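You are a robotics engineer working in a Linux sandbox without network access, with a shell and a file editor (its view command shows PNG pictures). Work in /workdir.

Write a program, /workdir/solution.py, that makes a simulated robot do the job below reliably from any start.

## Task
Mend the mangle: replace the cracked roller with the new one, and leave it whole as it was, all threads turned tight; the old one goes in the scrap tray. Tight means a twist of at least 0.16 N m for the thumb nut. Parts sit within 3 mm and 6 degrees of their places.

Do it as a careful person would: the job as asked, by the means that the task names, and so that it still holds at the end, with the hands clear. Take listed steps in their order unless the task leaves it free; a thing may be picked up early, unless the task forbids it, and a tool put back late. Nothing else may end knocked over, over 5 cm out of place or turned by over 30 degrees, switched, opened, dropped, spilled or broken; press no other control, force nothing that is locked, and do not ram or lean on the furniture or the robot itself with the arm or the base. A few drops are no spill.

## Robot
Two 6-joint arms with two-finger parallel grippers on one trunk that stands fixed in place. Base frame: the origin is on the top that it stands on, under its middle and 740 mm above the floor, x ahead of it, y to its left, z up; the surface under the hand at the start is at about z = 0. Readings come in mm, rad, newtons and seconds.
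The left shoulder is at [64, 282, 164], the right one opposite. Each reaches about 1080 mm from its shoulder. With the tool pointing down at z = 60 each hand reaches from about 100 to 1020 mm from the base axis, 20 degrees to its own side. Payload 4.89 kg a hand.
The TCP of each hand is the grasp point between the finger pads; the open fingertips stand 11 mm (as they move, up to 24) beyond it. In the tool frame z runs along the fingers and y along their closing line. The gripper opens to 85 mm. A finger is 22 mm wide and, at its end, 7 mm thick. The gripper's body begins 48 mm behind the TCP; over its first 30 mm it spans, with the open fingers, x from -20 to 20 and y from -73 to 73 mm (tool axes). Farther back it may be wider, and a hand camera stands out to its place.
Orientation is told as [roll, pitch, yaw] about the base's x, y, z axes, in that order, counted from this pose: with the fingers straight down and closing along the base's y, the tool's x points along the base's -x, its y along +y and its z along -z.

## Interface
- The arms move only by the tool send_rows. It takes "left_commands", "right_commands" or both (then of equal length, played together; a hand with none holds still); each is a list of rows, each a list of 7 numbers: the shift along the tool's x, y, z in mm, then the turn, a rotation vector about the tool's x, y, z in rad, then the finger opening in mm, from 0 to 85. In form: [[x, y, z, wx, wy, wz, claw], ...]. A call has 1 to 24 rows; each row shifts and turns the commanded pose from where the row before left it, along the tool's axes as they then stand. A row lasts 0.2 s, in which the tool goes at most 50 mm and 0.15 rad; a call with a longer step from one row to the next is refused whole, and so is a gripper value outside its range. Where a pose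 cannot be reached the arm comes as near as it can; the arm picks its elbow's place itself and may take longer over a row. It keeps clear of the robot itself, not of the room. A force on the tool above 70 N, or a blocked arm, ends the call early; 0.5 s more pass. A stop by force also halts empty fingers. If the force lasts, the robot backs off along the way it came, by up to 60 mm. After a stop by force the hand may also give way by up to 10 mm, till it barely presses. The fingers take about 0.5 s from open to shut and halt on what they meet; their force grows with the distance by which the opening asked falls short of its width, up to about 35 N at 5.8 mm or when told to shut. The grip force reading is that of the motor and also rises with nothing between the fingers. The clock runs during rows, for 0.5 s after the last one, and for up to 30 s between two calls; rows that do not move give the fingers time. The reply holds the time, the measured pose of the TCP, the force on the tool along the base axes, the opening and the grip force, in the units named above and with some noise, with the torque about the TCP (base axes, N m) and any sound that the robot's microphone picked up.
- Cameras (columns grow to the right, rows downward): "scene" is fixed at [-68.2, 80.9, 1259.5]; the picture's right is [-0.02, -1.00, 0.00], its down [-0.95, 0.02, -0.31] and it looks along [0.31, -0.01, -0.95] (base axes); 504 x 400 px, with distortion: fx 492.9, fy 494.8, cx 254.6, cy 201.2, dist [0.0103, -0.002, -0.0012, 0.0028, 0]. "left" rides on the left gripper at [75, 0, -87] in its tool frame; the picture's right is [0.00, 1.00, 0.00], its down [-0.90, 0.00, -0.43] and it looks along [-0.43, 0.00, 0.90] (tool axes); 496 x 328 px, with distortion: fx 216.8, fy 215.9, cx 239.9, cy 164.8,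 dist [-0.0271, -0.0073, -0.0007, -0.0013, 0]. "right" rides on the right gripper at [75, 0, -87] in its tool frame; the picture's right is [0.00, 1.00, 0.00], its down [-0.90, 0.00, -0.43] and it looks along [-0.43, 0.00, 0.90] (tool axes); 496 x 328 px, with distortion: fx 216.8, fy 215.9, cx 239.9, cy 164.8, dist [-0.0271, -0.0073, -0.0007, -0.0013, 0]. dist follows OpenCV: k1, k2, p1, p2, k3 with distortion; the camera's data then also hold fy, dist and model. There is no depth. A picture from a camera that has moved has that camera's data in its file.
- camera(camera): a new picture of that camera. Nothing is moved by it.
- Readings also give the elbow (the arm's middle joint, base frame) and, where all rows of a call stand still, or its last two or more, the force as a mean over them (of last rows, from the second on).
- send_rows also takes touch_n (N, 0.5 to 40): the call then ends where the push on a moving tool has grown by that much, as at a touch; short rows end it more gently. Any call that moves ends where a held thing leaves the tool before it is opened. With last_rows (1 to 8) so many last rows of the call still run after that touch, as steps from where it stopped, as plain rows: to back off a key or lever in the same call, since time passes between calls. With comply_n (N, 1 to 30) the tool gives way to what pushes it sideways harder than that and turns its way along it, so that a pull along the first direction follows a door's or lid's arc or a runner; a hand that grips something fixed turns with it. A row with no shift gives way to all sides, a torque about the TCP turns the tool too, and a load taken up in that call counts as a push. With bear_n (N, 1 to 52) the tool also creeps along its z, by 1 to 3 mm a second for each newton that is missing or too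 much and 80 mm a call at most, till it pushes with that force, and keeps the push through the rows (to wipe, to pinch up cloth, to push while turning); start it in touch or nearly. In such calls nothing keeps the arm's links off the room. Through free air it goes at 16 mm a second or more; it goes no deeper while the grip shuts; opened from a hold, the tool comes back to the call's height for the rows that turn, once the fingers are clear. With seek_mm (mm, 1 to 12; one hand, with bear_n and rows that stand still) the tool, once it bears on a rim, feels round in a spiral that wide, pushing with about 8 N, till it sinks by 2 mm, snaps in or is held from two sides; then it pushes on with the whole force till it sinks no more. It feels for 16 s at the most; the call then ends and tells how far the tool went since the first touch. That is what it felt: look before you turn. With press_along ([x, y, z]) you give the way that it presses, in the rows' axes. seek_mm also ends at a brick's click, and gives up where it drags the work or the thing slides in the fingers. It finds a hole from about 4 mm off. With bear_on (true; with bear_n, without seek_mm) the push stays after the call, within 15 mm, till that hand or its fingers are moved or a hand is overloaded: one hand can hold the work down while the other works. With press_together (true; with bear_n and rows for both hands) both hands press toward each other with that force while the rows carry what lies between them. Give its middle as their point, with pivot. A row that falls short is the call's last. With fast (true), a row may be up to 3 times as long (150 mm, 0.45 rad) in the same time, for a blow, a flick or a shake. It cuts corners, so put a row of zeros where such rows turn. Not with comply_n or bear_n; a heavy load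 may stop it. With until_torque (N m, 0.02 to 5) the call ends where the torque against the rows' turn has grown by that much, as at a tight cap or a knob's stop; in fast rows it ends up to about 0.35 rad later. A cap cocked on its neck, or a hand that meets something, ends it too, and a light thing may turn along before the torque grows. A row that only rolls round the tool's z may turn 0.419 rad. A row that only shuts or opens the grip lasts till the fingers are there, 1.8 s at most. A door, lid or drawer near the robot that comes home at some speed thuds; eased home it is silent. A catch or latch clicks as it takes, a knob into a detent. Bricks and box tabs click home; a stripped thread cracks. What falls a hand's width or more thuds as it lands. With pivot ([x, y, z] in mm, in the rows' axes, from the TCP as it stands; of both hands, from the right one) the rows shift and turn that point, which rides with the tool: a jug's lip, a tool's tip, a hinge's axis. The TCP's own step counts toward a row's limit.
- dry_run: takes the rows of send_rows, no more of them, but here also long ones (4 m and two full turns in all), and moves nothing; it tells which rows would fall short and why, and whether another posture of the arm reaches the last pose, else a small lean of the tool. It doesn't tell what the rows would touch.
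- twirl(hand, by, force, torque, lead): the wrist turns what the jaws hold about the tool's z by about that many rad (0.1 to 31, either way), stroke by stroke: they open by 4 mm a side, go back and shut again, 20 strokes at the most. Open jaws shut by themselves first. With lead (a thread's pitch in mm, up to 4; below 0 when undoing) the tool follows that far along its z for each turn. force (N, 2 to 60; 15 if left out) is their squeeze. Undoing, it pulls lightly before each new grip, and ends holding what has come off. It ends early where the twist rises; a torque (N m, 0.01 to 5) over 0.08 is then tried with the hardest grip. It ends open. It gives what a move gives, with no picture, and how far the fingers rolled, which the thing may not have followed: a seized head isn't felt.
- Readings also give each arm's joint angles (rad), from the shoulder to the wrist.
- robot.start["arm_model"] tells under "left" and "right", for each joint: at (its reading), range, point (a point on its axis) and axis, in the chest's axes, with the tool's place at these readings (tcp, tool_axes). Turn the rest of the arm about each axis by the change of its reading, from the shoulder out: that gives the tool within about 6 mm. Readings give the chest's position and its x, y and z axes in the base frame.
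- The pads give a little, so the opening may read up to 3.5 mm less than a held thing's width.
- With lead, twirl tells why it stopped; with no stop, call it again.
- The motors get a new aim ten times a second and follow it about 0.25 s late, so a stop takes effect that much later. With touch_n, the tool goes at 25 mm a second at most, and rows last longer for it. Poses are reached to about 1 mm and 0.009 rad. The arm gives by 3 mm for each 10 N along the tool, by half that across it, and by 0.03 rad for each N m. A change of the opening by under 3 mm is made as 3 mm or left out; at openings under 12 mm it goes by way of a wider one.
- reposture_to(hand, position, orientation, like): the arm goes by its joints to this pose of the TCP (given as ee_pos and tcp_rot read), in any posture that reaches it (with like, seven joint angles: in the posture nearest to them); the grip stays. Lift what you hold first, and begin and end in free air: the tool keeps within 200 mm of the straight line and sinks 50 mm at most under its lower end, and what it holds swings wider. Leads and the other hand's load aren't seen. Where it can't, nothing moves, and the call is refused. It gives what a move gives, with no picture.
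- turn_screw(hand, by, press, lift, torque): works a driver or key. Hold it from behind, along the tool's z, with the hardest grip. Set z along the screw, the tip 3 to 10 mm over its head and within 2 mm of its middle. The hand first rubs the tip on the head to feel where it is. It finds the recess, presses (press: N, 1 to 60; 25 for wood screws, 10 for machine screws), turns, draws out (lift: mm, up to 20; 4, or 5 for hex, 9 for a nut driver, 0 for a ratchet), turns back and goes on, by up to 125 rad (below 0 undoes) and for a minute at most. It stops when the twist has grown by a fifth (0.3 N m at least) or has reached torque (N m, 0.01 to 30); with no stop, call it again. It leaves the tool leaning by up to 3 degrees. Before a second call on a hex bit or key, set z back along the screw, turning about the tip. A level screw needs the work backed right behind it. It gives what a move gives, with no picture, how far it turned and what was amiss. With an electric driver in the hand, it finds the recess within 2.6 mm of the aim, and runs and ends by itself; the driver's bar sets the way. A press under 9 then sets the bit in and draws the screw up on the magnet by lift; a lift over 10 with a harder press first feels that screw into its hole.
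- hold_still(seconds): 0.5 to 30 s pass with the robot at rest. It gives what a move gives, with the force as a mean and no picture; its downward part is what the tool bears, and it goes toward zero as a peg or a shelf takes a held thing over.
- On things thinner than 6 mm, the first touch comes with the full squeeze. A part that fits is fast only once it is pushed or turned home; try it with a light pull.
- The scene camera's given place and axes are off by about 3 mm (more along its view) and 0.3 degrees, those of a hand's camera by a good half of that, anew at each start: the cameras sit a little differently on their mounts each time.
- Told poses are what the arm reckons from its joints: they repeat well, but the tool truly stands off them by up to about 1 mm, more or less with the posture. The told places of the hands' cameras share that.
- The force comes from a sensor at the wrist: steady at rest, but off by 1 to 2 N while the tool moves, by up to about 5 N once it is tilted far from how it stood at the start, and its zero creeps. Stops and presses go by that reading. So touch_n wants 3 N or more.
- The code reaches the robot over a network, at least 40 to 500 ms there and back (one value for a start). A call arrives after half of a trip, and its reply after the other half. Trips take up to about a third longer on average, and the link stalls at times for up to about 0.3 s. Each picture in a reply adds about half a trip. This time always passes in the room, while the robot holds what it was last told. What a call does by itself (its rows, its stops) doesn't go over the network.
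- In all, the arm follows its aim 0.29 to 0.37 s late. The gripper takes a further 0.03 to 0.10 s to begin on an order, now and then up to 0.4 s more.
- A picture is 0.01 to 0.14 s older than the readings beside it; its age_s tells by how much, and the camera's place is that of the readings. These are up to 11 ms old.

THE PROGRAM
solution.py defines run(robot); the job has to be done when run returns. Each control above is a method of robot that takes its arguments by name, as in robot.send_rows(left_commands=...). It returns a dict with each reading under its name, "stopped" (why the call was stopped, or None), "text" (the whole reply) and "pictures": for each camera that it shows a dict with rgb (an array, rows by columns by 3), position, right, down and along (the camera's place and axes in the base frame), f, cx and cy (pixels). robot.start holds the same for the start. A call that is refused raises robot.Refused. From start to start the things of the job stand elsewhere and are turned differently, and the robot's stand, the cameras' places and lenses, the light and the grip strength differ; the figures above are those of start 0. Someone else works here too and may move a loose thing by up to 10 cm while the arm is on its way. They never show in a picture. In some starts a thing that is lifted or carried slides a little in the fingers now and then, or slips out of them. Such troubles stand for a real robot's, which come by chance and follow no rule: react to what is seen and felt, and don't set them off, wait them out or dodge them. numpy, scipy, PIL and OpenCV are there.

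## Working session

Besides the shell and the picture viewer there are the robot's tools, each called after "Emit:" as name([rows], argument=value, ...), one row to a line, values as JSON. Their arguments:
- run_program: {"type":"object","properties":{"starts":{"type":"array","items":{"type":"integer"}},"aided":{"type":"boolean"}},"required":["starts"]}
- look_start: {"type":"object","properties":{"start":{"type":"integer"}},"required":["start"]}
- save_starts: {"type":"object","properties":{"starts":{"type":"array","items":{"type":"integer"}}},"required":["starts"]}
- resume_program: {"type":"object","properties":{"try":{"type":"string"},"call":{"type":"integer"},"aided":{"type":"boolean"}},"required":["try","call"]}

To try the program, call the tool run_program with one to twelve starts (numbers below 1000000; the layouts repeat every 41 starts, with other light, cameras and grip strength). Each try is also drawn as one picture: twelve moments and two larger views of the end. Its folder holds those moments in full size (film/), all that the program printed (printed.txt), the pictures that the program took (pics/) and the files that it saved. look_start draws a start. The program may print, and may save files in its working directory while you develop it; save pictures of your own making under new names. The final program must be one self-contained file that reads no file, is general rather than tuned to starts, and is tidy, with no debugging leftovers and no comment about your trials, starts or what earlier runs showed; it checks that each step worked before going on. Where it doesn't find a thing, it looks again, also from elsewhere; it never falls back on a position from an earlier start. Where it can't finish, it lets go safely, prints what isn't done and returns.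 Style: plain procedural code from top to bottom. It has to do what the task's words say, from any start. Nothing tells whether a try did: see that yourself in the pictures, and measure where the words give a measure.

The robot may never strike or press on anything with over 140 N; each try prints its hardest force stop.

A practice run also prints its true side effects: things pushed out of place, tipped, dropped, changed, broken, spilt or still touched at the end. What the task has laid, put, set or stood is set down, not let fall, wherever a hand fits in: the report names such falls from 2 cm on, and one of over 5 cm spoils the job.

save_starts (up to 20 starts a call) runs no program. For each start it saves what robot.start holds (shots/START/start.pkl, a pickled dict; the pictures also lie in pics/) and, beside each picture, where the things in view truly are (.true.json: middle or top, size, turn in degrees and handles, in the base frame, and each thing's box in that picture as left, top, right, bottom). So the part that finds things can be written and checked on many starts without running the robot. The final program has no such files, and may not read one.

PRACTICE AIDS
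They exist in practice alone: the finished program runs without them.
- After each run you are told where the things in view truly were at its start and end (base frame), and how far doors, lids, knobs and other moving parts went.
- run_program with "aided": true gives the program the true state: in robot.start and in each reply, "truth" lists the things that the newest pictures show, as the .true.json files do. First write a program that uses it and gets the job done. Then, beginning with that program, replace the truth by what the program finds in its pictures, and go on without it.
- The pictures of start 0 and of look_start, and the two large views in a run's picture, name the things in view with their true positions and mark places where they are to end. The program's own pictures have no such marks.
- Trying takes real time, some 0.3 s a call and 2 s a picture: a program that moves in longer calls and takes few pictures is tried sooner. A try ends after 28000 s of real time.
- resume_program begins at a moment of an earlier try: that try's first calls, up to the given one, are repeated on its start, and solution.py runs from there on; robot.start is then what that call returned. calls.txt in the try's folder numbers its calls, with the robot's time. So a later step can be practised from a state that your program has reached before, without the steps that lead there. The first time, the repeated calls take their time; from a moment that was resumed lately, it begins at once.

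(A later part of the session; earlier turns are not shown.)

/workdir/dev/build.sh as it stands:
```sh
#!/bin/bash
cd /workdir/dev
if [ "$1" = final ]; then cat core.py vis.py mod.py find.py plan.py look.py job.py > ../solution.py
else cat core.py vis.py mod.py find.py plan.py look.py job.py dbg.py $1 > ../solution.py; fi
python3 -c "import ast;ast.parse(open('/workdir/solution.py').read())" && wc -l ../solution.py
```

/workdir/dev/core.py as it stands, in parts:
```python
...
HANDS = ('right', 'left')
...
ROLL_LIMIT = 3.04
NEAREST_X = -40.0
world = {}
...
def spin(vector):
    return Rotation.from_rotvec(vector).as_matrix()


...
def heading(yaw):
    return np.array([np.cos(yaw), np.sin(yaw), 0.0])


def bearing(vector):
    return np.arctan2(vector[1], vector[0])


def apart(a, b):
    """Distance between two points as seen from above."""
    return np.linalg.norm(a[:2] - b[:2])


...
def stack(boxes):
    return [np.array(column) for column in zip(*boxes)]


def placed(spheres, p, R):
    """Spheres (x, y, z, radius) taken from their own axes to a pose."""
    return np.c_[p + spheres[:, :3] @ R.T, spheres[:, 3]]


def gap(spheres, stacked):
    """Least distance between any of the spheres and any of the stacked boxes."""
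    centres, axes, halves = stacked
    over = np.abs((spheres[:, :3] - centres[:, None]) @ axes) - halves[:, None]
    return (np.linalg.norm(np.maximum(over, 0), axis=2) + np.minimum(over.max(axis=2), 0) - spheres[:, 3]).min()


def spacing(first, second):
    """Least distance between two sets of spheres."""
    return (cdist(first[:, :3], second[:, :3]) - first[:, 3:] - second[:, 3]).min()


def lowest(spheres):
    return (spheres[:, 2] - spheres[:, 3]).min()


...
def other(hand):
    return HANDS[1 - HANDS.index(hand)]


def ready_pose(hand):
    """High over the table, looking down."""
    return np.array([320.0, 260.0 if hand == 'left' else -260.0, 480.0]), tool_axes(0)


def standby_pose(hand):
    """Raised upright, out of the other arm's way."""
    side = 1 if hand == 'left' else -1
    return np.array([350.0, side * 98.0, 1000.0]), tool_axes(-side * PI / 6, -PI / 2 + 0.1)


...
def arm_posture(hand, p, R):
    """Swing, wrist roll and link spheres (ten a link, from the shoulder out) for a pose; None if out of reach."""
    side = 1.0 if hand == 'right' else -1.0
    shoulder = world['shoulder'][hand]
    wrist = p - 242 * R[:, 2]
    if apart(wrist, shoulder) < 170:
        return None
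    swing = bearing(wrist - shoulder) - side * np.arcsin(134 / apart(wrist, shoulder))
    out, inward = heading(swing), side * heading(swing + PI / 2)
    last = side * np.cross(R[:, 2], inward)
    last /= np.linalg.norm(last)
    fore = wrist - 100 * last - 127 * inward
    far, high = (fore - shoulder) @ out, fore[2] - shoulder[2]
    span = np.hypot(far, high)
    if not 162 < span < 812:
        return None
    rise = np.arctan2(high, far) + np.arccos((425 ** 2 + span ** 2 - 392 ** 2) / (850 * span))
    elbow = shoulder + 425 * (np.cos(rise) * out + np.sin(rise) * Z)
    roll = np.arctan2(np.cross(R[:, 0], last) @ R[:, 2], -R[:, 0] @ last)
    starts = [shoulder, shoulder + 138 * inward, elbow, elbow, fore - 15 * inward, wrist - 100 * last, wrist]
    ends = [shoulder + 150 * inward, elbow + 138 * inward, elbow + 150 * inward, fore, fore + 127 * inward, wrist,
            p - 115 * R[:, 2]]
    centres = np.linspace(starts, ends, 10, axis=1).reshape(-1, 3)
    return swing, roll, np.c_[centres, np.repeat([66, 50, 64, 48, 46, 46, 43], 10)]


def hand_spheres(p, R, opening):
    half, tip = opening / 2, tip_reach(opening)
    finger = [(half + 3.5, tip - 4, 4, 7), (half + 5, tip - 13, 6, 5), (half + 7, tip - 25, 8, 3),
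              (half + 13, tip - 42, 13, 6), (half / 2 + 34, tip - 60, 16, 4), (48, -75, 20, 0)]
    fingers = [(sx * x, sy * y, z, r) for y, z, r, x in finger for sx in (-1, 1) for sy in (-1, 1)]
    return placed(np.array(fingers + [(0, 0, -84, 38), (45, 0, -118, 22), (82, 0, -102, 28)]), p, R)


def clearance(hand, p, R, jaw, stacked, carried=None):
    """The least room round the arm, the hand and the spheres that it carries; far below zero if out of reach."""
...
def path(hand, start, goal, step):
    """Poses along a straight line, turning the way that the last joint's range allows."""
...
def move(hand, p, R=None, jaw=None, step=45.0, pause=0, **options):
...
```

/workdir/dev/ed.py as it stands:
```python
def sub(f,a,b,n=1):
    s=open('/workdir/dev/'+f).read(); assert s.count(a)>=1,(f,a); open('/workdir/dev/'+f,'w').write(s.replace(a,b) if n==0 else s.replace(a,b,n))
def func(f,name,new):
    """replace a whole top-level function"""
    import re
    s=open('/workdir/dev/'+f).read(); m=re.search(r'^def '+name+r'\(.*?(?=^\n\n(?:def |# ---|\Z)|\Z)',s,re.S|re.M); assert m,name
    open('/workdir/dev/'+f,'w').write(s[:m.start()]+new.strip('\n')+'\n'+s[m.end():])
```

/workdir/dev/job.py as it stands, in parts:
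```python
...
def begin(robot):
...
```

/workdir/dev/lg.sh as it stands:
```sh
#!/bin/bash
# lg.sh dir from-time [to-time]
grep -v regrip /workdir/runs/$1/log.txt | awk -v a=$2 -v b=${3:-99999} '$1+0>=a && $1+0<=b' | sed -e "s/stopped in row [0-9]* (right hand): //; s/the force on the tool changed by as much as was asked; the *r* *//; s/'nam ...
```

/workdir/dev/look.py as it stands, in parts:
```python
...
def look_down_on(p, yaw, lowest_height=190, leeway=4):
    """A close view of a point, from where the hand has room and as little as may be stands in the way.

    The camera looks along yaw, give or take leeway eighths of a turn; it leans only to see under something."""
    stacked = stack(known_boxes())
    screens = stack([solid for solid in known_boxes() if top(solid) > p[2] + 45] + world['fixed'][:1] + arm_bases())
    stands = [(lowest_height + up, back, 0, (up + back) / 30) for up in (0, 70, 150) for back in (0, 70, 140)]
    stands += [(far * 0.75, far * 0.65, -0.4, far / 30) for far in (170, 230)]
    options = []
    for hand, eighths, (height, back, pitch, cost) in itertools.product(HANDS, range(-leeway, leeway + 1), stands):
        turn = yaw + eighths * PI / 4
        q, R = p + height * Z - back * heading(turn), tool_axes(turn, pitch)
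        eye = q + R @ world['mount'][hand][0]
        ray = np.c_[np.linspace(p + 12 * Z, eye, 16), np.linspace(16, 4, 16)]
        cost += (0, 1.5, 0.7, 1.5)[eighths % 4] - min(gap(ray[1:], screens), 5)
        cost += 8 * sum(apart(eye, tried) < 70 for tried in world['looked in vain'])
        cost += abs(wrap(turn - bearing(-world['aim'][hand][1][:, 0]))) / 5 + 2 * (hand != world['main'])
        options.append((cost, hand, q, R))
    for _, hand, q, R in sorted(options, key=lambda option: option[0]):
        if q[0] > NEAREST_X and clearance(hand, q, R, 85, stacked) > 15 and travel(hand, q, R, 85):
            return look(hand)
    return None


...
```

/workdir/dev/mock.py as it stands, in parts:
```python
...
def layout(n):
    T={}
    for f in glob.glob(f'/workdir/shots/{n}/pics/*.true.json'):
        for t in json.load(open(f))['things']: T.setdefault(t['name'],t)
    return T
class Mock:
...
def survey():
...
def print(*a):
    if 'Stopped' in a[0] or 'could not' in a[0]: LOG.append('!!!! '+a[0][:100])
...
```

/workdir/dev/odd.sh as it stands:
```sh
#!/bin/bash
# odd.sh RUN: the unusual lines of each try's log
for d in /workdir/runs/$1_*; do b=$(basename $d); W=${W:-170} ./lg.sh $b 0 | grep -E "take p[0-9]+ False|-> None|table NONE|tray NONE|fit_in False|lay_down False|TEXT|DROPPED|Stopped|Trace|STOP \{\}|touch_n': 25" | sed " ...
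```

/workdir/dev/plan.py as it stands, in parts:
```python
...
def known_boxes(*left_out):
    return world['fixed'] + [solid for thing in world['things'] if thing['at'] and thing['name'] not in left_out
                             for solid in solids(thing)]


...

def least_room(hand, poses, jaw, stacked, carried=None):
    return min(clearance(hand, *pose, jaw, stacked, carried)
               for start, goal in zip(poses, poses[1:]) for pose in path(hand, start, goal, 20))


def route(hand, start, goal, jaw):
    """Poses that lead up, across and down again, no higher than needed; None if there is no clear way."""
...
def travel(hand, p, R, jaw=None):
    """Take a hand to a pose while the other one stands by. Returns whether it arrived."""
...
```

Emit:
run_program(starts=[700024,700025,700026,700027,700028,700029,700030,700031,700032,700033,700034,700035], aided=true)

```text
start 700024: the program ran to its end; ended at 908 s after 469 calls; force stops 0; side effects: none; picture: runs/046_start700024/film.png
truly, at the start (base frame, mm): new roller middle [479.0, 154.0, 21.0], turned -91.0 degrees; bearing block middle [248.0, 250.0, 166.0], turned -90.0 degrees; bearing block middle [248.0, 50.0, 166.0], turned -90.0 degrees; yoke bar middle [247.0, 150.0, 201.0], turned -90.0 degrees; thumb nut middle [248.0, 287.0, 217.0], turned -90.0 degrees; thumb nut middle [248.0, 13.0, 217.0], turned -90.0 degrees; cracked roller middle [249.0, 150.0, 130.0], turned -90.0 degrees; scrap top [268.0, -195.0, 4.0], turned -90.0 degrees; mangle leaflet middle [531.0, 491.0, 133.0], turned -100.0 degrees; cranked lower roller middle [248.0, 131.0, 84.0], turned to 0.0 degrees (shut 0.0, open 360.0)
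truly, at the end (base frame, mm): new roller middle [247.0, 151.0, 130.0], turned 90.0 degrees; bearing block middle [247.0, 250.0, 166.0], turned -90.0 degrees; bearing block middle [247.0, 50.0, 166.0], turned -90.0 degrees; yoke bar middle [248.0, 150.0, 201.0], turned -90.0 degrees; thumb nut middle [248.0, 287.0, 217.0], turned -115.0 degrees; thumb nut middle [248.0, 13.0, 217.0], turned 60.0 degrees; cracked roller middle [269.0, -199.0, 25.0], turned -180.0 degrees; scrap top [268.0, -195.0, 4.0], turned -90.0 degrees
truly, parts that move: cranked lower roller turns from 0 (shut) to 360 (open) degrees: 0 at the start, 0 to 0.3 on the way, 0.3 at the end
the right nut is tight at 0.56 N m
the left nut is tight at 0.59 N m
The mangle is mended.

start 700025: the program ran to its end; ended at 950 s after 473 calls; force stops 0; side effects: none; picture: runs/046_start700025/film.png
truly, at the start (base frame, mm): new roller middle [341.0, 305.0, 21.0], turned -100.0 degrees; bearing block middle [198.0, 300.0, 166.0], turned -90.0 degrees; bearing block middle [198.0, 100.0, 166.0], turned -90.0 degrees; yoke bar middle [197.0, 200.0, 201.0], turned -90.0 degrees; thumb nut middle [198.0, 337.0, 217.0], turned -90.0 degrees; thumb nut middle [198.0, 63.0, 217.0], turned -90.0 degrees; cracked roller middle [199.0, 200.0, 130.0], turned -90.0 degrees; scrap top [218.0, -145.0, 4.0], turned -90.0 degrees; mangle leaflet middle [481.0, 499.0, 133.0], turned -97.0 degrees
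truly, at the end (base frame, mm): new roller middle [199.0, 200.0, 130.0], turned 90.0 degrees; bearing block middle [198.0, 300.0, 166.0], turned -90.0 degrees; bearing block middle [197.0, 101.0, 166.0], turned -90.0 degrees; yoke bar middle [198.0, 201.0, 201.0], turned -90.0 degrees; thumb nut middle [198.0, 337.0, 217.0], turned -113.0 degrees; thumb nut middle [198.0, 63.0, 217.0], turned -114.0 degrees; cracked roller middle [219.0, -140.0, 25.0], turned 0.0 degrees; scrap top [218.0, -145.0, 4.0], turned -90.0 degrees
truly, parts that move: cranked lower roller turns from 0 (shut) to 360 (open) degrees: 0 at the start, 0 to 0.1 on the way, 0.1 at the end
the right nut is tight at 0.48 N m
the left nut is tight at 0.52 N m
The mangle is mended.

start 700026: the program ran to its end; ended at 985 s after 517 calls; force stops 0; side effects: none; picture: runs/046_start700026/film.png
truly, at the start (base frame, mm): new roller middle [312.0, 509.0, 21.0], turned -5.0 degrees; bearing block middle [248.0, 350.0, 166.0], turned -90.0 degrees; bearing block middle [248.0, 150.0, 166.0], turned -90.0 degrees; yoke bar middle [247.0, 250.0, 201.0], turned -90.0 degrees; thumb nut middle [248.0, 387.0, 217.0], turned -90.0 degrees; thumb nut middle [248.0, 113.0, 217.0], turned -90.0 degrees; cracked roller middle [249.0, 250.0, 130.0], turned -90.0 degrees; scrap top [268.0, -95.0, 4.0], turned -90.0 degrees; cranked lower roller middle [248.0, 231.0, 84.0], turned to 0.0 degrees (shut 0.0, open 360.0)
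truly, at the end (base frame, mm): new roller middle [248.0, 250.0, 130.0], turned -90.0 degrees; bearing block middle [248.0, 349.0, 166.0], turned -90.0 degrees; bearing block middle [247.0, 150.0, 166.0], turned -90.0 degrees; yoke bar middle [248.0, 249.0, 201.0], turned -90.0 degrees; thumb nut middle [248.0, 387.0, 217.0], turned 65.0 degrees; thumb nut middle [248.0, 113.0, 217.0], turned -114.0 degrees
truly, parts that move: cranked lower roller turns from 0 (shut) to 360 (open) degrees: 0 at the start, -0.3 to 0 on the way, -0.3 at the end
the right nut is tight at 0.48 N m
the left nut is tight at 0.51 N m
The mangle is mended.

start 700027: the program ran to its end; ended at 1143 s after 541 calls; force stops 0; side effects: none; picture: runs/046_start700027/film.png
truly, at the start (base frame, mm): new roller middle [249.0, 240.0, 36.0], turned 6.0 degrees; bearing block middle [298.0, 100.0, 166.0], turned -90.0 degrees; bearing block middle [298.0, -100.0, 166.0], turned -90.0 degrees; yoke bar middle [298.0, 0.0, 201.0], turned -90.0 degrees; thumb nut middle [298.0, 137.0, 217.0], turned -90.0 degrees; thumb nut middle [298.0, -137.0, 217.0], turned -90.0 degrees; cracked roller middle [298.0, 0.0, 130.0], turned -90.0 degrees; scrap top [318.0, -345.0, 4.0], turned -90.0 degrees; mangle leaflet middle [553.0, 263.0, 133.0], turned -78.0 degrees; cranked lower roller middle [298.0, -19.0, 84.0], turned to 0.0 degrees (shut 0.0, open 360.0)
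truly, at the end (base frame, mm): new roller middle [299.0, 0.0, 130.0], turned 90.0 degrees; bearing block middle [298.0, 100.0, 166.0], turned -90.0 degrees; bearing block middle [298.0, -100.0, 166.0], turned -90.0 degrees; yoke bar middle [298.0, 0.0, 201.0], turned -90.0 degrees; thumb nut middle [298.0, 137.0, 217.0], turned -71.0 degrees; thumb nut middle [298.0, -137.0, 217.0], turned 66.0 degrees; cracked roller middle [316.0, -341.0, 25.0], turned -180.0 degrees; scrap top [318.0, -345.0, 4.0], turned -90.0 degrees
truly, parts that move: cranked lower roller turns from 0 (shut) to 360 (open) degrees: 0 at the start, -0.8 to 0 on the way, -0.7 at the end
the right nut is tight at 0.60 N m
the left nut is tight at 0.52 N m
The mangle is mended.

start 700028: the program ran to its end; ended at 1091 s after 562 calls; force stops 0; side effects: none; picture: runs/046_start700028/film.png
truly, at the start (base frame, mm): new roller middle [305.0, 367.0, 21.0], turned -1.0 degrees; bearing block middle [298.0, 50.0, 166.0], turned -90.0 degrees; bearing block middle [298.0, -150.0, 166.0], turned -90.0 degrees; yoke bar middle [297.0, -50.0, 201.0], turned -90.0 degrees; thumb nut middle [298.0, 87.0, 217.0], turned -90.0 degrees; thumb nut middle [298.0, -187.0, 217.0], turned -90.0 degrees; cracked roller middle [299.0, -50.0, 130.0], turned -90.0 degrees; scrap top [318.0, -395.0, 4.0], turned -90.0 degrees; mangle leaflet middle [572.0, 290.0, 133.0], turned -79.0 degrees; cranked lower roller middle [298.0, -69.0, 84.0], turned to 0.0 degrees (shut 0.0, open 360.0)
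truly, at the end (base frame, mm): new roller middle [297.0, -50.0, 130.0], turned 90.0 degrees; bearing block middle [299.0, 51.0, 166.0], turned -90.0 degrees; bearing block middle [299.0, -150.0, 166.0], turned -90.0 degrees; yoke bar middle [298.0, -49.0, 201.0], turned -90.0 degrees; thumb nut middle [298.0, 87.0, 217.0], turned -36.0 degrees; thumb nut middle [298.0, -187.0, 217.0], turned 66.0 degrees; cracked roller middle [320.0, -399.0, 25.0], turned 180.0 degrees; scrap top [318.0, -395.0, 4.0], turned -90.0 degrees
truly, parts that move: cranked lower roller turns from 0 (shut) to 360 (open) degrees: 0 at the start, -0.4 to 0 on the way, -0.4 at the end
DROPPED the right block
the right nut is tight at 0.50 N m
the left nut is tight at 0.56 N m
The mangle is mended.

start 700029: the program ran to its end; ended at 1231 s after 613 calls; force stops 0; side effects: none; picture: runs/046_start700029/film.png
truly, at the start (base frame, mm): new roller middle [273.0, 233.0, 21.0], turned -171.0 degrees; bearing block middle [298.0, 100.0, 166.0], turned -90.0 degrees; bearing block middle [298.0, -100.0, 166.0], turned -90.0 degrees; yoke bar middle [297.0, 0.0, 201.0], turned -90.0 degrees; thumb nut middle [298.0, 137.0, 217.0], turned -90.0 degrees; thumb nut middle [298.0, -137.0, 217.0], turned -90.0 degrees; cracked roller middle [299.0, 0.0, 130.0], turned -90.0 degrees; scrap top [318.0, -345.0, 4.0], turned -90.0 degrees; cranked lower roller middle [298.0, -19.0, 84.0], turned to 0.0 degrees (shut 0.0, open 360.0)
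truly, at the end (base frame, mm): new roller middle [299.0, 0.0, 130.0], turned -90.0 degrees; bearing block middle [297.0, 99.0, 166.0], turned -90.0 degrees; bearing block middle [297.0, -101.0, 166.0], turned -90.0 degrees; yoke bar middle [298.0, 1.0, 201.0], turned -90.0 degrees; thumb nut middle [298.0, 137.0, 217.0], turned -145.0 degrees; thumb nut middle [298.0, -137.0, 217.0], turned -3.0 degrees; cracked roller middle [317.0, -339.0, 25.0], turned 180.0 degrees; scrap top [318.0, -345.0, 4.0], turned -90.0 degrees
truly, parts that move: cranked lower roller turns from 0 (shut) to 360 (open) degrees: 0 at the start, -0.3 to 0 on the way, -0.3 at the end
DROPPED the right nut
DROPPED the new roller
the right nut is tight at 0.49 N m
DROPPED the left nut
the left nut is tight at 0.51 N m
The mangle is mended.

start 700030: the program ran to its end; ended at 587 s after 260 calls; force stops 0; side effects: none; picture: runs/046_start700030/film.png
truly, at the start (base frame, mm): new roller middle [389.0, 389.0, 21.0], turned 105.0 degrees; bearing block middle [248.0, 350.0, 166.0], turned -90.0 degrees; bearing block middle [248.0, 150.0, 166.0], turned -90.0 degrees; yoke bar middle [248.0, 250.0, 201.0], turned -90.0 degrees; thumb nut middle [248.0, 387.0, 217.0], turned -90.0 degrees; thumb nut middle [248.0, 113.0, 217.0], turned -90.0 degrees; cracked roller middle [248.0, 250.0, 130.0], turned -90.0 degrees; scrap top [268.0, -95.0, 4.0], turned -90.0 degrees; mangle leaflet middle [524.0, 581.0, 133.0], turned -96.0 degrees; cranked lower roller middle [248.0, 231.0, 84.0], turned to -0.0 degrees (shut 0.0, open 360.0)
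truly, at the end (base frame, mm): new roller middle [389.0, 389.0, 21.0], turned 105.0 degrees; bearing block middle [561.0, 227.0, 27.0], turned -180.0 degrees; bearing block middle [260.0, -252.0, 27.0], turned 90.0 degrees; yoke bar middle [498.0, -102.0, 8.0], turned -88.0 degrees; thumb nut middle [471.0, 138.0, 8.0], turned 67.0 degrees; thumb nut middle [380.0, 78.0, 8.0], turned 67.0 degrees; cracked roller middle [269.0, -93.0, 25.0], turned -180.0 degrees; scrap top [268.0, -95.0, 4.0], turned -90.0 degrees; cranked lower roller middle [248.0, 231.0, 84.0], turned to -0.3 degrees (shut 0.0, open 360.0); mangle leaflet middle [524.0, 581.0, 133.0], turned -96.0 degrees; roller cradle middle [258.0, 580.0, 13.0], turned 0.0 degrees
truly, parts that move: cranked lower roller turns from 0 (shut) to 360 (open) degrees: -0 at the start, -0.3 to -0 on the way, -0.3 at the end
DROPPED the yoke
Stopped: the right hand cannot get clear. Not done: the new roller (seat), the right block (seat), the left block (seat), the yoke (seat), the right nut (seat), the right nut (tightened), the left nut (seat), the left nut (tightened)

start 700031: the program ran to its end; ended at 1095 s after 579 calls; force stops 0; side effects: none; picture: runs/046_start700031/film.png
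truly, at the start (base frame, mm): new roller middle [345.0, 18.0, 21.0], turned -168.0 degrees; bearing block middle [349.0, -150.0, 166.0], turned -90.0 degrees; bearing block middle [349.0, -349.0, 166.0], turned -90.0 degrees; yoke bar middle [348.0, -249.0, 201.0], turned -90.0 degrees; thumb nut middle [348.0, -113.0, 217.0], turned -90.0 degrees; thumb nut middle [349.0, -387.0, 217.0], turned -90.0 degrees; cracked roller middle [348.0, -249.0, 130.0], turned -90.0 degrees; scrap top [369.0, -595.0, 4.0], turned -90.0 degrees; cranked lower roller middle [348.0, -269.0, 84.0], turned to -12.3 degrees (shut 0.0, open 360.0)
truly, at the end (base frame, mm): new roller middle [349.0, -249.0, 130.0], turned -90.0 degrees; bearing block middle [348.0, -149.0, 166.0], turned -90.0 degrees; bearing block middle [348.0, -350.0, 166.0], turned 90.0 degrees; yoke bar middle [348.0, -249.0, 201.0], turned -90.0 degrees; thumb nut middle [348.0, -113.0, 217.0], turned -101.0 degrees; thumb nut middle [349.0, -387.0, 217.0], turned 66.0 degrees; cracked roller middle [372.0, -590.0, 25.0], turned 180.0 degrees; scrap top [369.0, -595.0, 4.0], turned -90.0 degrees
truly, parts that move: cranked lower roller turns from 0 (shut) to 360 (open) degrees: -12.3 at the start, -12.5 to -12.3 on the way, -12.5 at the end
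DROPPED the right block
the right nut is tight at 0.54 N m
the left nut is tight at 0.58 N m
The mangle is mended.

start 700032: the program ran to its end; ended at 1182 s after 570 calls; force stops 0; side effects: none; picture: runs/046_start700032/film.png
truly, at the start (base frame, mm): new roller middle [245.0, 138.0, 33.0], turned -171.0 degrees; bearing block middle [298.0, 100.0, 166.0], turned -90.0 degrees; bearing block middle [298.0, -100.0, 166.0], turned -90.0 degrees; yoke bar middle [297.0, 0.0, 201.0], turned -90.0 degrees; thumb nut middle [298.0, 137.0, 217.0], turned -90.0 degrees; thumb nut middle [298.0, -137.0, 217.0], turned -90.0 degrees; cracked roller middle [299.0, 0.0, 130.0], turned -90.0 degrees; scrap top [318.0, -345.0, 4.0], turned -90.0 degrees; mangle leaflet middle [560.0, 255.0, 133.0], turned -95.0 degrees
truly, at the end (base frame, mm): new roller middle [299.0, 1.0, 130.0], turned -90.0 degrees; bearing block middle [298.0, 99.0, 166.0], turned -90.0 degrees; bearing block middle [297.0, -101.0, 166.0], turned -90.0 degrees; yoke bar middle [298.0, 1.0, 201.0], turned -90.0 degrees; thumb nut middle [298.0, 137.0, 217.0], turned -23.0 degrees; thumb nut middle [298.0, -137.0, 217.0], turned -69.0 degrees; cracked roller middle [320.0, -341.0, 25.0], turned -180.0 degrees; scrap top [318.0, -345.0, 4.0], turned -90.0 degrees
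truly, parts that move: cranked lower roller turns from 0 (shut) to 360 (open) degrees: 0 at the start, -0.7 to 0 on the way, -0.6 at the end
DROPPED the right block
the right nut is tight at 0.61 N m
DROPPED the left nut
DROPPED the left nut
the left nut is tight at 0.48 N m
The mangle is mended.

start 700033: the program ran to its end; ended at 1018 s after 510 calls; force stops 0; side effects: none; picture: runs/046_start700033/film.png
truly, at the start (base frame, mm): new roller middle [341.0, 259.0, 21.0], turned 174.0 degrees; bearing block middle [348.0, 150.0, 166.0], turned -90.0 degrees; bearing block middle [348.0, -50.0, 166.0], turned -90.0 degrees; yoke bar middle [347.0, 50.0, 201.0], turned -90.0 degrees; thumb nut middle [348.0, 187.0, 217.0], turned -90.0 degrees; thumb nut middle [348.0, -87.0, 217.0], turned -90.0 degrees; cracked roller middle [349.0, 50.0, 130.0], turned -90.0 degrees; scrap top [368.0, -295.0, 4.0], turned -90.0 degrees; cranked lower roller middle [348.0, 31.0, 84.0], turned to 0.0 degrees (shut 0.0, open 360.0)
truly, at the end (base frame, mm): new roller middle [348.0, 49.0, 130.0], turned 90.0 degrees; bearing block middle [348.0, 150.0, 166.0], turned -90.0 degrees; bearing block middle [349.0, -50.0, 166.0], turned -90.0 degrees; yoke bar middle [349.0, 51.0, 201.0], turned -90.0 degrees; thumb nut middle [348.0, 187.0, 217.0], turned 67.0 degrees; thumb nut middle [348.0, -87.0, 217.0], turned -146.0 degrees; cracked roller middle [369.0, -297.0, 25.0], turned 179.0 degrees; scrap top [368.0, -295.0, 4.0], turned -90.0 degrees
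truly, parts that move: cranked lower roller turns from 0 (shut) to 360 (open) degrees: 0 at the start, 0 to 0.1 on the way, 0.1 at the end
the right nut is tight at 0.61 N m
the left nut is tight at 0.49 N m
The mangle is mended.

start 700034: the program ran to its end; ended at 1040 s after 499 calls; force stops 0; side effects: none; picture: runs/046_start700034/film.png
truly, at the start (base frame, mm): new roller middle [227.0, 237.0, 21.0], turned 23.0 degrees; bearing block middle [298.0, 150.0, 166.0], turned -90.0 degrees; bearing block middle [298.0, -50.0, 166.0], turned -90.0 degrees; yoke bar middle [297.0, 50.0, 201.0], turned -90.0 degrees; thumb nut middle [298.0, 187.0, 217.0], turned -90.0 degrees; thumb nut middle [298.0, -87.0, 217.0], turned -90.0 degrees; cracked roller middle [299.0, 50.0, 130.0], turned -90.0 degrees; scrap top [318.0, -295.0, 4.0], turned -90.0 degrees; cranked lower roller middle [298.0, 31.0, 84.0], turned to 0.0 degrees (shut 0.0, open 360.0)
truly, at the end (base frame, mm): new roller middle [297.0, 51.0, 130.0], turned -90.0 degrees; bearing block middle [299.0, 150.0, 166.0], turned -90.0 degrees; bearing block middle [299.0, -49.0, 166.0], turned -90.0 degrees; yoke bar middle [298.0, 50.0, 201.0], turned -90.0 degrees; thumb nut middle [298.0, 187.0, 217.0], turned 111.0 degrees; thumb nut middle [298.0, -87.0, 217.0], turned -136.0 degrees; cracked roller middle [319.0, -299.0, 25.0], turned 180.0 degrees; scrap top [318.0, -295.0, 4.0], turned -90.0 degrees
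truly, parts that move: cranked lower roller turns from 0 (shut) to 360 (open) degrees: 0 at the start, 0 to 0.4 on the way, 0.3 at the end
the right nut is tight at 0.48 N m
the left nut is tight at 0.46 N m
The mangle is mended.

start 700035: the program ran to its end; ended at 966 s after 489 calls; force stops 0; side effects: none; picture: runs/046_start700035/film.png
truly, at the start (base frame, mm): new roller middle [398.0, 16.0, 21.0], turned 171.0 degrees; bearing block middle [349.0, -150.0, 166.0], turned -90.0 degrees; bearing block middle [349.0, -349.0, 166.0], turned -90.0 degrees; yoke bar middle [348.0, -249.0, 201.0], turned -90.0 degrees; thumb nut middle [348.0, -113.0, 217.0], turned -90.0 degrees; thumb nut middle [349.0, -387.0, 217.0], turned -90.0 degrees; cracked roller middle [348.0, -249.0, 130.0], turned -90.0 degrees; scrap top [369.0, -595.0, 4.0], turned -90.0 degrees; cranked lower roller middle [348.0, -269.0, 84.0], turned to -12.3 degrees (shut 0.0, open 360.0)
truly, at the end (base frame, mm): new roller middle [349.0, -248.0, 130.0], turned -90.0 degrees; bearing block middle [348.0, -150.0, 166.0], turned -90.0 degrees; bearing block middle [348.0, -350.0, 166.0], turned -90.0 degrees; yoke bar middle [348.0, -250.0, 201.0], turned -90.0 degrees; thumb nut middle [348.0, -113.0, 217.0], turned 66.0 degrees; thumb nut middle [349.0, -387.0, 217.0], turned -106.0 degrees; cracked roller middle [369.0, -590.0, 25.0], turned 180.0 degrees; scrap top [369.0, -595.0, 4.0], turned -90.0 degrees
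truly, parts that move: cranked lower roller turns from 0 (shut) to 360 (open) degrees: -12.3 at the start, -12.7 to -12.3 on the way, -12.5 at the end
the right nut is tight at 0.54 N m
the left nut is tight at 0.60 N m
The mangle is mended.
```

```bash
cd /workdir/dev && ./build.sh final && W=250 ./lg.sh 046_start700030 500 | tail -24; grep survey ../runs/046_start700030/log.txt | cut -c1-560; ls ../runs/046_start700030/ | grep -v '^p0'; tail -5 ../runs/046_start700030/calls.txt
```

```text
1629 ../solution.py
515 take p12 True r [247.6, 250.6, 194.2] [0.002, 0.002, 1.569] F[0.2, -1.8, -4.8] op 41.4 
527 STOP {'touch_n': 5} [268.9, -96.3, 33] [-0.003, -0.003, 0.005] F[-0.3, -1.8, -0.7] op 41.4 
527 lay_down True [268.3 -95.8 25. ] [ 0.6 -0.5 -0.2]
558 trace p16 cracked roller [268.9 -96.3 24.8] -> [268.6 -92.5 21. ] yaw 0.3 z [0. 0. 1.] | err [-0.4 0.5 -4. ] tyaw -180.0 tilt 12 table axis [1, 0, 0] 4.8s
568 make_out p17 scrap tray [272.2 -95.8 15. ] yaw 0.0 z [0. 0. 1.] | err [ 4.2 -0.8 0. ] tyaw -90.0 tilt 0
568 == bring new roller seat
577 sight p18 x1 new roller [387.9 388.8 10. ] -> [388.7 392.1 21. ] yaw 105.2 z [0. 0. 1.] | err [-0.3 3.1 0. ] tyaw 105.0 tilt 145 0.4s
577 plan new roller seat NONE 0.1s
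577 plan new roller table right [398.5 355.6 28.5] [ 0. 20.1 -74.8] jaw 58 off [32.9 0. 20. ] way [[0, 0, 45]] 0.3s
577 route right [387.9 389.3 200. ] [408.4 319.2 131.8] None 0.2s
577 route right [387.9 389.3 200. ] [ 320. -260. 480.] None 0.9s
577 take p18 False [388.7 392.1 21. ] yaw 105.2 z [0. 0. 1.] | err [-0.3 3.1 0. ] tyaw 105.0 tilt 145 r [387.9, 389.3, 200] [-0.005, 0.002, -1.312] F[-0.6, -2.2, 0.2] op 84.7 
577 route right [387.9 389.3 200. ] [ 320. -260. 480.] None 0.9s
577 route right [387.9 389.3 200. ] [ 320. -260. 480.] None 0.9s
577 route right [387.9 389.3 200. ] [ 320. -260. 480.] None 1.0s
577 route right [387.9 389.3 200. ] [ 320. -260. 480.] None 1.0s
577 Stopped: right hand cannot get clear. Not done: new roller (seat), right block (seat), left block (seat), yoke (seat), right nut (seat), right nut (tightened), left nut (seat), left nut (tightened)
585 STOP {} none r [387.3, 387.7, 222.8] [0.005, 0.004, -1.312] F[0.4, -1.7, -0.5] op 84.7 
585 TEXT right hand out of reach, approached as far as arm can: row 4 (row 4: joint 3 at its end (1 is at shoulder); short by 9.0 mm and 0.0 rad) / right joints allow a turn about tool's z of: [0.698, -5.236]
586 STOP {} none r [386.4, 385.3, 232.7] [0.009, 0.007, -1.314] F[0.2, -0.8, -0.5] op 84.7 
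586 TEXT right hand out of reach, approached as far as arm can: row 1 (row 1: joint 3 at its end (1 is at shoulder); short by 34.0 mm and 0.0 rad) / right joints allow a turn about tool's z of: [0.698, -5.236]
64 survey [247.3 250.9   0. ] 0.0012 right table [[128.88302793713672, -541.6635095317669], [703.5690547385162, 1040.018388857375]] crank [247.5 113.9  88. ] room [array([ 0.,  0., 40.]), array([-28.,   0.,  92.]), array([-108.,    0.,  560.]), array([753.6,   0. , 500. ]), array([   0., 1090.,  500.]), array([503.1, 625.9, 131. ]), array([594.5, 615.7, 133. ]), array([547.8, 620.9,  40. ])] {'the scrap tray': array([268.3, -95.8,  15. ]), 'the new roller': array([387.9, 388.8,  21. ]), 'the cradle': array([257., 581.,  13.])}
calls.txt
film
film.png
log.txt
pics
printed.txt
solution.py
w378.pkl
256 575.3 s send_rows
257 576.9 s send_rows
258 577.2 s camera
259 585.2 s send_rows
260 586.4 s send_rows
```

View /workdir/runs/046_start700030/film.png

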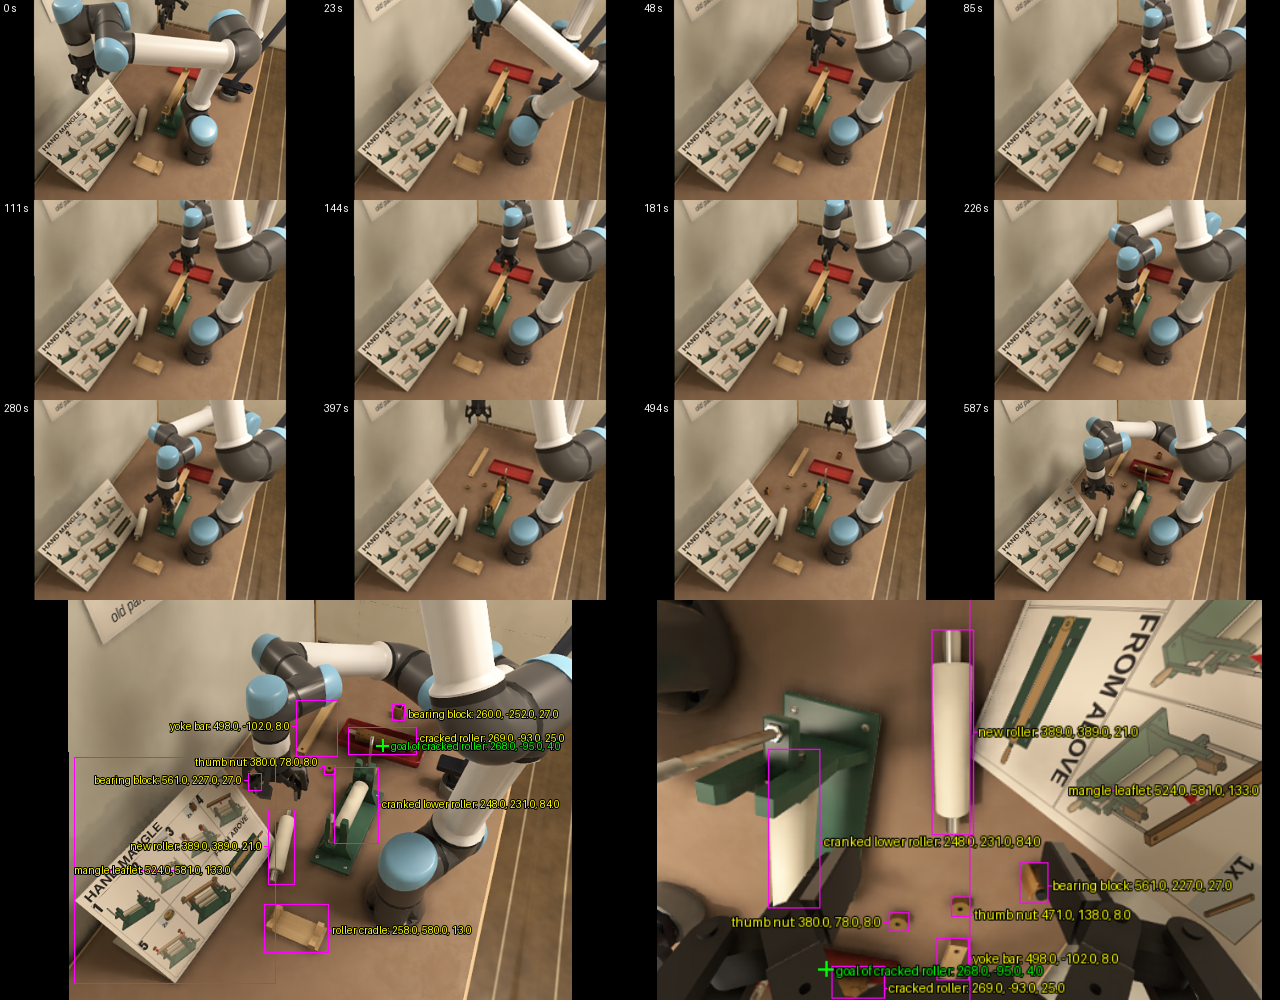

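```bash
cd /workdir/dev && export OMP_NUM_THREADS=1 && cat > deadend.py <<'E'
# go to random viewpoints, as measured with noise, and see whether there is a way back
import sys
ARGS=sys.argv[1:]; __name__='x'
exec(open('/workdir/dev/mock.py').read())
route=_route
bad=0; count=0
for seed in range(int(ARGS[0]),int(ARGS[1])):
    rng=np.random.default_rng(seed); n=seed%41
    T=layout(n); LOG=[]; PARK=[]; m=Mock(n); begin(m)
    for hand in HANDS: move(hand,*ready_pose(hand),85); move(hand,*standby_pose(hand))
    things=survey()
    for k in range(12):
        p=np.array([rng.uniform(120,world['table'][1][0]-40),world['origin'][1]+rng.uniform(-600,600),10])
        try:
            v=look_down_on(p,rng.uniform(-3,3),rng.choice([100,190,250]))
        except Stuck as e:
            builtins.print('STUCK',seed,k,e,world['aim'][world['busy']][0]); bad+=1; break
        if v:
            h=world['busy']; q,R=world['aim'][h]; count+=1
            out=heading(bearing(q-world['shoulder'][h]))
            for d in (out,-out):
                s=(q+1.5*d+Z*rng.uniform(-1,1),spin(rng.normal(0,0.005,3))@R)
                if route(h,s,ready_pose(h),85) is None:
                    bad+=1; builtins.print('DEAD',seed,k,h,q,round(np.degrees(bearing(-R[:,0]))),'clear',round(clearance(h,*s,85,stack(known_boxes()))),flush=True); break
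builtins.print('views',count,'bad',bad)
E
(timeout 280 python3 deadend.py 0 41 > /tmp/d1.txt 2>&1 & timeout 280 python3 deadend.py 41 82 > /tmp/d2.txt 2>&1; wait); cat /tmp/d1.txt /tmp/d2.txt; grep -n "arm_posture\|clearance(" *.py | grep -v "^old\|mock\|cov\|t23\|deadend\|resumed" | cut -c1-150
```

```text
DEAD 62 9 right [528. 287. 260.] -32 clear -100
core.py:128:def arm_posture(hand, p, R):
core.py:162:def clearance(hand, p, R, jaw, stacked, carried=None):
core.py:164:    posture = arm_posture(hand, p, R)
core.py:238:    first, last = arm_posture(hand, p0, R0), arm_posture(hand, p1, R1)
e1.py:90:sub('look.py','''        if clearance(hand, q, R, 85, stacked) > 15 and travel(hand, q, R, 85):
e1.py:92:    return None''','''        if clearance(hand, q, R, 85, stacked) > 15:
e1.py:161:sub('plan.py','''            room = clearance(world['main'], centre + thing['grip'] * Z, tool_axes(yaw), load['jaw'], stacked)
e1.py:164:            room = min(clearance(world['main'], centre - back * again[:, 2], again, load['jaw'], stacked)
job.py:306:    world['resting'] = {hand: arm_posture(hand, *standby_pose(hand))[2] for hand in HANDS}
look.py:16:            if clearance(hand, p, R, 85, stack(known_boxes())) > 20 and travel(hand, p, R, 85):
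look.py:66:        if q[0] > NEAREST_X and clearance(hand, q, R, 85, stacked) > 15 and travel(hand, q, R, 85):
look.py:266:    room = {hand: min(clearance(hand, on_mangle(0, v, 260), tool_axes(0), 46, stack(world['room']))
pD.py:19:            if not arm_posture(hand, far, R) or abs(arm_posture(hand, far, R)[1]) > 3: continue
pD.py:27:            p = poses[k][0]; po = arm_posture(hand, p, R); tool = hand_spheres(p, R, 45)
plan.py:74:    return min(clearance(hand, *pose, jaw, stacked, carried)
plan.py:82:    leaving = max(0, 5 - clearance(hand, *start, jaw_now, *around))
plan.py:83:    arriving = max(0, 5 - clearance(hand, *goal, jaw, *around))
plan.py:192:            room = clearance(hand, p + (thing['free'] + 12) * Z, tool, 32, stacked, carried) + 8
plan.py:195:            room = min([clearance(hand, p - back * tool[:, 2], tool, load['jaw'], stacked) for back in (0, 45)]
plan.py:196:                       + [clearance(hand, p + up * Z, tool, 32, stacked, carried) for up in (60, 130, 200)])
plan.py:201:            room = min(clearance(world['main'], spot - back * again[:, 2], again, load['jaw'], stacked)
plan.py:275:        room = min(clearance(hand, *poses[-1], width, stacked, carried_spheres(grasp)) - 8, 8) if least < 8 else 0
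plan.py:300:                room = min(room, clearance(hand, p - back * tool[:, 2], tool, grasp['jaw'], stacked))
probe2.py:17:            if clearance(hand, p, R, 85, stacked) > 15 and travel(hand, p, R, 85):
probe3.py:12:        say(n, 'room', clearance(hand, p + 6 * Z, R, 0, stack(known_boxes())), clearance(hand, p + 6 * Z + 90 * heading(yaw), R, 0, stack
probe3.py:13:        if clearance(hand, p + 6 * Z, R, 0, stack(known_boxes())) < -3: break
skel.py:126:        a = arm_posture(h, p, R)
skel.py:150:            a = arm_posture(hand, g, R); b = arm_posture(hand, g + 250 * Z, R)
t14.py:6:    ap=arm_posture(hand,np.array(p,float),R)
t15.py:5:    a=arm_posture(h,*standby_pose(h)); pr(a[0],a[1],a[2][[0,9,10,19,30,39,49,59,69]].round())
t15.py:6:    pr([round(a[1],2) if (a:=arm_posture(h,*q)) else None for q in path(h,ready_pose(h),standby_pose(h),45)])
t19.py:7:    a=arm_posture('right',np.array([230,-251.,z]),tool_axes(0)); print(z,np.round(world['sp']), clearance('right',np.array([230,-251.,z]),too
t42.py:6:    a=arm_posture('right',p+z*Z,R); print(z,round(clearance('right',p+z*Z,R,45,st)),a and round(a[0],2),a and round(a[1],2))
t42.py:8:    a=arm_posture('right',q,Q); print(q,round(clearance('right',q,Q,45,st)),a and round(a[0],2),a and round(a[1],2))
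t50.py:13:    po=arm_posture(hand,p,R)
t57.py:4:    po=arm_posture(hand,p,R)
t58.py:4:    po=arm_posture(hand,p,R)
t_arm.py:8:        p,R=measured(h); a=arm_posture(h,p,R)
t_arm.py:10:    print(arm_posture(h,p,R@spin(Z*0.3))[1])
```

```bash
cd /workdir/dev && export OMP_NUM_THREADS=1 && python3 - <<'E'
from ed import *
sub('core.py','''"""Swing, wrist roll and link spheres (ten a link, from the shoulder out) for a pose; None if out of reach."""''',
 '''"""Swing, wrist roll, link spheres (ten a link, from the shoulder out) and spare reach; None if out of reach."""''')
sub('core.py',"    if apart(wrist, shoulder) < 170:","    if apart(wrist, shoulder) < 160:")
sub('core.py',"    if not 162 < span < 812:","    if not 150 < span < 816.5:")
sub('core.py',"""    return swing, roll, np.c_[centres, np.repeat([66, 50, 64, 48, 46, 46, 43], 10)]
""","""    spare = min(apart(wrist, shoulder) - 170, span - 162, 811 - span)
    return swing, roll, np.c_[centres, np.repeat([66, 50, 64, 48, 46, 46, 43], 10)], spare
""")
func('core.py','clearance','''
def clearance(hand, p, R, jaw, stacked, carried=None, stretch=0.0):
    """The least room round the arm, the hand and the spheres that it carries; far below zero if out of reach.

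    With stretch, the arm may go that much nearer the ends of its reach."""
    posture = arm_posture(hand, p, R)
    if posture is None:
        return -100.0
    _, roll, arm, spare = posture
    spare_roll, bare = 100 * (ROLL_LIMIT - abs(roll)) + stretch, hand_spheres(p, R, jaw)
    if min(spare + stretch, spare_roll, lowest(bare) - 0.5) < 0:
        return -100.0
    tool = bare if carried is None else np.vstack([bare, placed(carried, p, R)])
    return min(gap(tool, stacked), gap(arm, stacked) - 6, lowest(arm) - 10, 7 + spare_roll,
               spacing(np.vstack([arm[40:], bare]), world['feet']) - 15, spacing(tool, world['feet']) + 6,
               spacing(np.vstack([arm[40:], tool]), arm[:20]) - 22,
               spacing(np.vstack([arm, tool]), world['resting'][other(hand)]) - 15)
''')
func('plan.py','least_room','''
def least_room(hand, poses, jaw, stacked, carried=None):
    """The least room along a way. A way may stretch the arm further than a goal may, so that no goal is a dead end."""
    return min(clearance(hand, *pose, jaw, stacked, carried, stretch=4)
               for start, goal in zip(poses, poses[1:]) for pose in path(hand, start, goal, 20))
''')
sub('plan.py',"5 - clearance(hand, *start, jaw_now, *around))","5 - least_room(hand, [start, start], jaw_now, *around))")
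sub('plan.py',"5 - clearance(hand, *goal, jaw, *around))","5 - least_room(hand, [goal, goal], jaw, *around))")
E
(timeout 570 python3 -u deadend.py 0 55 > /tmp/d1.txt 2>&1 & timeout 570 python3 -u deadend.py 55 110 > /tmp/d2.txt 2>&1; wait); cat /tmp/d1.txt /tmp/d2.txt
```

```text
DEAD 4 1 right [336. 429. 110.] 76 clear 32
DEAD 34 0 right [262. 450. 110.] -178 clear 29
```

```bash
cd /workdir/dev && export OMP_NUM_THREADS=1 && python3 - <<'E'
from ed import *
sub('look.py',"""        if q[0] > NEAREST_X and clearance(hand, q, R, 85, stacked) > 15 and travel(hand, q, R, 85):
""","""        room = min(clearance(hand, np.r_[q[:2], z], R, 85, stacked) for z in (q[2], max(q[2], 280)))
        if q[0] > NEAREST_X and room > 15 and travel(hand, q, R, 85):
""")
sub('look.py',"from where the hand has room and as little as may be stands in the way.","from where the hand has room to rise and as little as may be stands in the way.")
sub('deadend.py',"builtins.print('views',count,'bad',bad)","    builtins.print('seed',seed,'views',count,'bad',bad,flush=True)")
E
(timeout 570 python3 -u deadend.py 0 55 > /tmp/d1.txt 2>&1 & timeout 570 python3 -u deadend.py 55 110 > /tmp/d2.txt 2>&1; wait); grep -v ^seed /tmp/d1.txt /tmp/d2.txt; tail -qn1 /tmp/d1.txt /tmp/d2.txt
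```

```text
seed 33 views 395 bad 0
seed 109 views 651 bad 0
```

```bash
cd /workdir/dev && export OMP_NUM_THREADS=1 && python3 - <<'E'
from ed import *
sub('stress.py',"for seed in range(int(ARGS[0])","""_rows=Mock.send_rows
def noisy(s,**k):
    out=_rows(s,**k)
    for h in HANDS: out[h+'_ee_pos']=out[h+'_ee_pos']+0.6*np.sin(out[h+'_ee_pos'][::-1]/37)
    return out
Mock.send_rows=noisy
for seed in range(int(ARGS[0])""")
E
(timeout 570 python3 stress.py 400 445 > /tmp/s1.txt 2>&1 & timeout 570 python3 stress.py 445 490 > /tmp/s2.txt 2>&1; wait); grep -c '!!!!' /tmp/s1.txt /tmp/s2.txt; wc -l /tmp/s1.txt /tmp/s2.txt; grep -h '!!!!' /tmp/s1.txt /tmp/s2.txt | sed 's/park.*//' | awk '{n=length($0); print substr($0,1,36) " ... " substr($0,n>430?n-430:37)}' | head; ./odd.sh 046 | grep -v '^030' | cut -c1-170
```

```text
/tmp/s1.txt:0
/tmp/s2.txt:0
   45 /tmp/s1.txt
   45 /tmp/s2.txt
   90 total
027 895 take p29 False [439.7 -23.4 8. ] yaw 180.0 z [0. 0. 1.] | err [ 0.7 -0.4 0. ] tyaw -101.0 tilt 0 r [439, -23.5, 71.8] [-0.004, 0.003, -0.525] F[1.3, -1.5, 1.4] op
028 542 DROPPED right block r [440.5, -163.7, 92.8] [0, 0, 3.136] F[-0.2, 0.7, -0.3] op 0.0 
029 181 DROPPED right nut r [382.5, -139.1, 289.9] [0.003, -0.003, 1.848] F[-0.3, 0, -1.3] op 0.0 heard: thud
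029 578 DROPPED new roller l [272.4, 232.8, 83.5] [-0.003, -0.003, 0.164] F[0.1, 0.2, -0.5] op 0.0 
029 1028 DROPPED left nut r [440.7, 98.1, 53.8] [0.004, -0.005, -3.134] F[0.1, -0.5, -0.9] op 0.0 
031 356 DROPPED right block r [474.6, -277.7, 264.4] [0.002, 0.002, 1.028] F[-0.4, 0.2, -0.1] op 0.0 heard: thud
032 581 DROPPED right block r [441.2, -113.3, 92] [0, -0.003, 3.136] F[0.2, 0.2, -0.4] op 0.0 
032 739 take p28 False [ 531.1 -173.6 8. ] yaw 90.0 z [0. 0. 1.] | err [36.1 54.4 0. ] tyaw -90.0 tilt 0 r [531, -173.8, 71] [-0.002, 0, 1.571] F[-0.1, -0.1, 0.4] op 48.1
032 958 DROPPED left nut r [438.6, -23.7, 69.1] [0.007, 0.002, -0.524] F[0.6, 0.4, -0.4] op 0.0 
032 1001 DROPPED left nut r [439.2, -20.3, 70.8] [0, 0, -0.52] F[0.3, -0.1, 0.4] op 0.0 
033 508 take p14 False [341.6 258.6 21. ] yaw 173.8 z [0. 0. 1.] | err [-62.4 -26.4 -0. ] tyaw -142.0 tilt 78 r [343.4, 280.8, 73.9] [-0.395, 0, -0.105] F[-0.2, -0.5, -0.
034 706 take p27 False [439.4 -88.9 8. ] yaw 180.0 z [0. 0. 1.] | err [49.4 77.1 0. ] tyaw -134.0 tilt 0 r [439.1, -89.1, 71.1] [-0.004, 0.001, 0.262] F[-1.5, 0.2, 0.3] o
```

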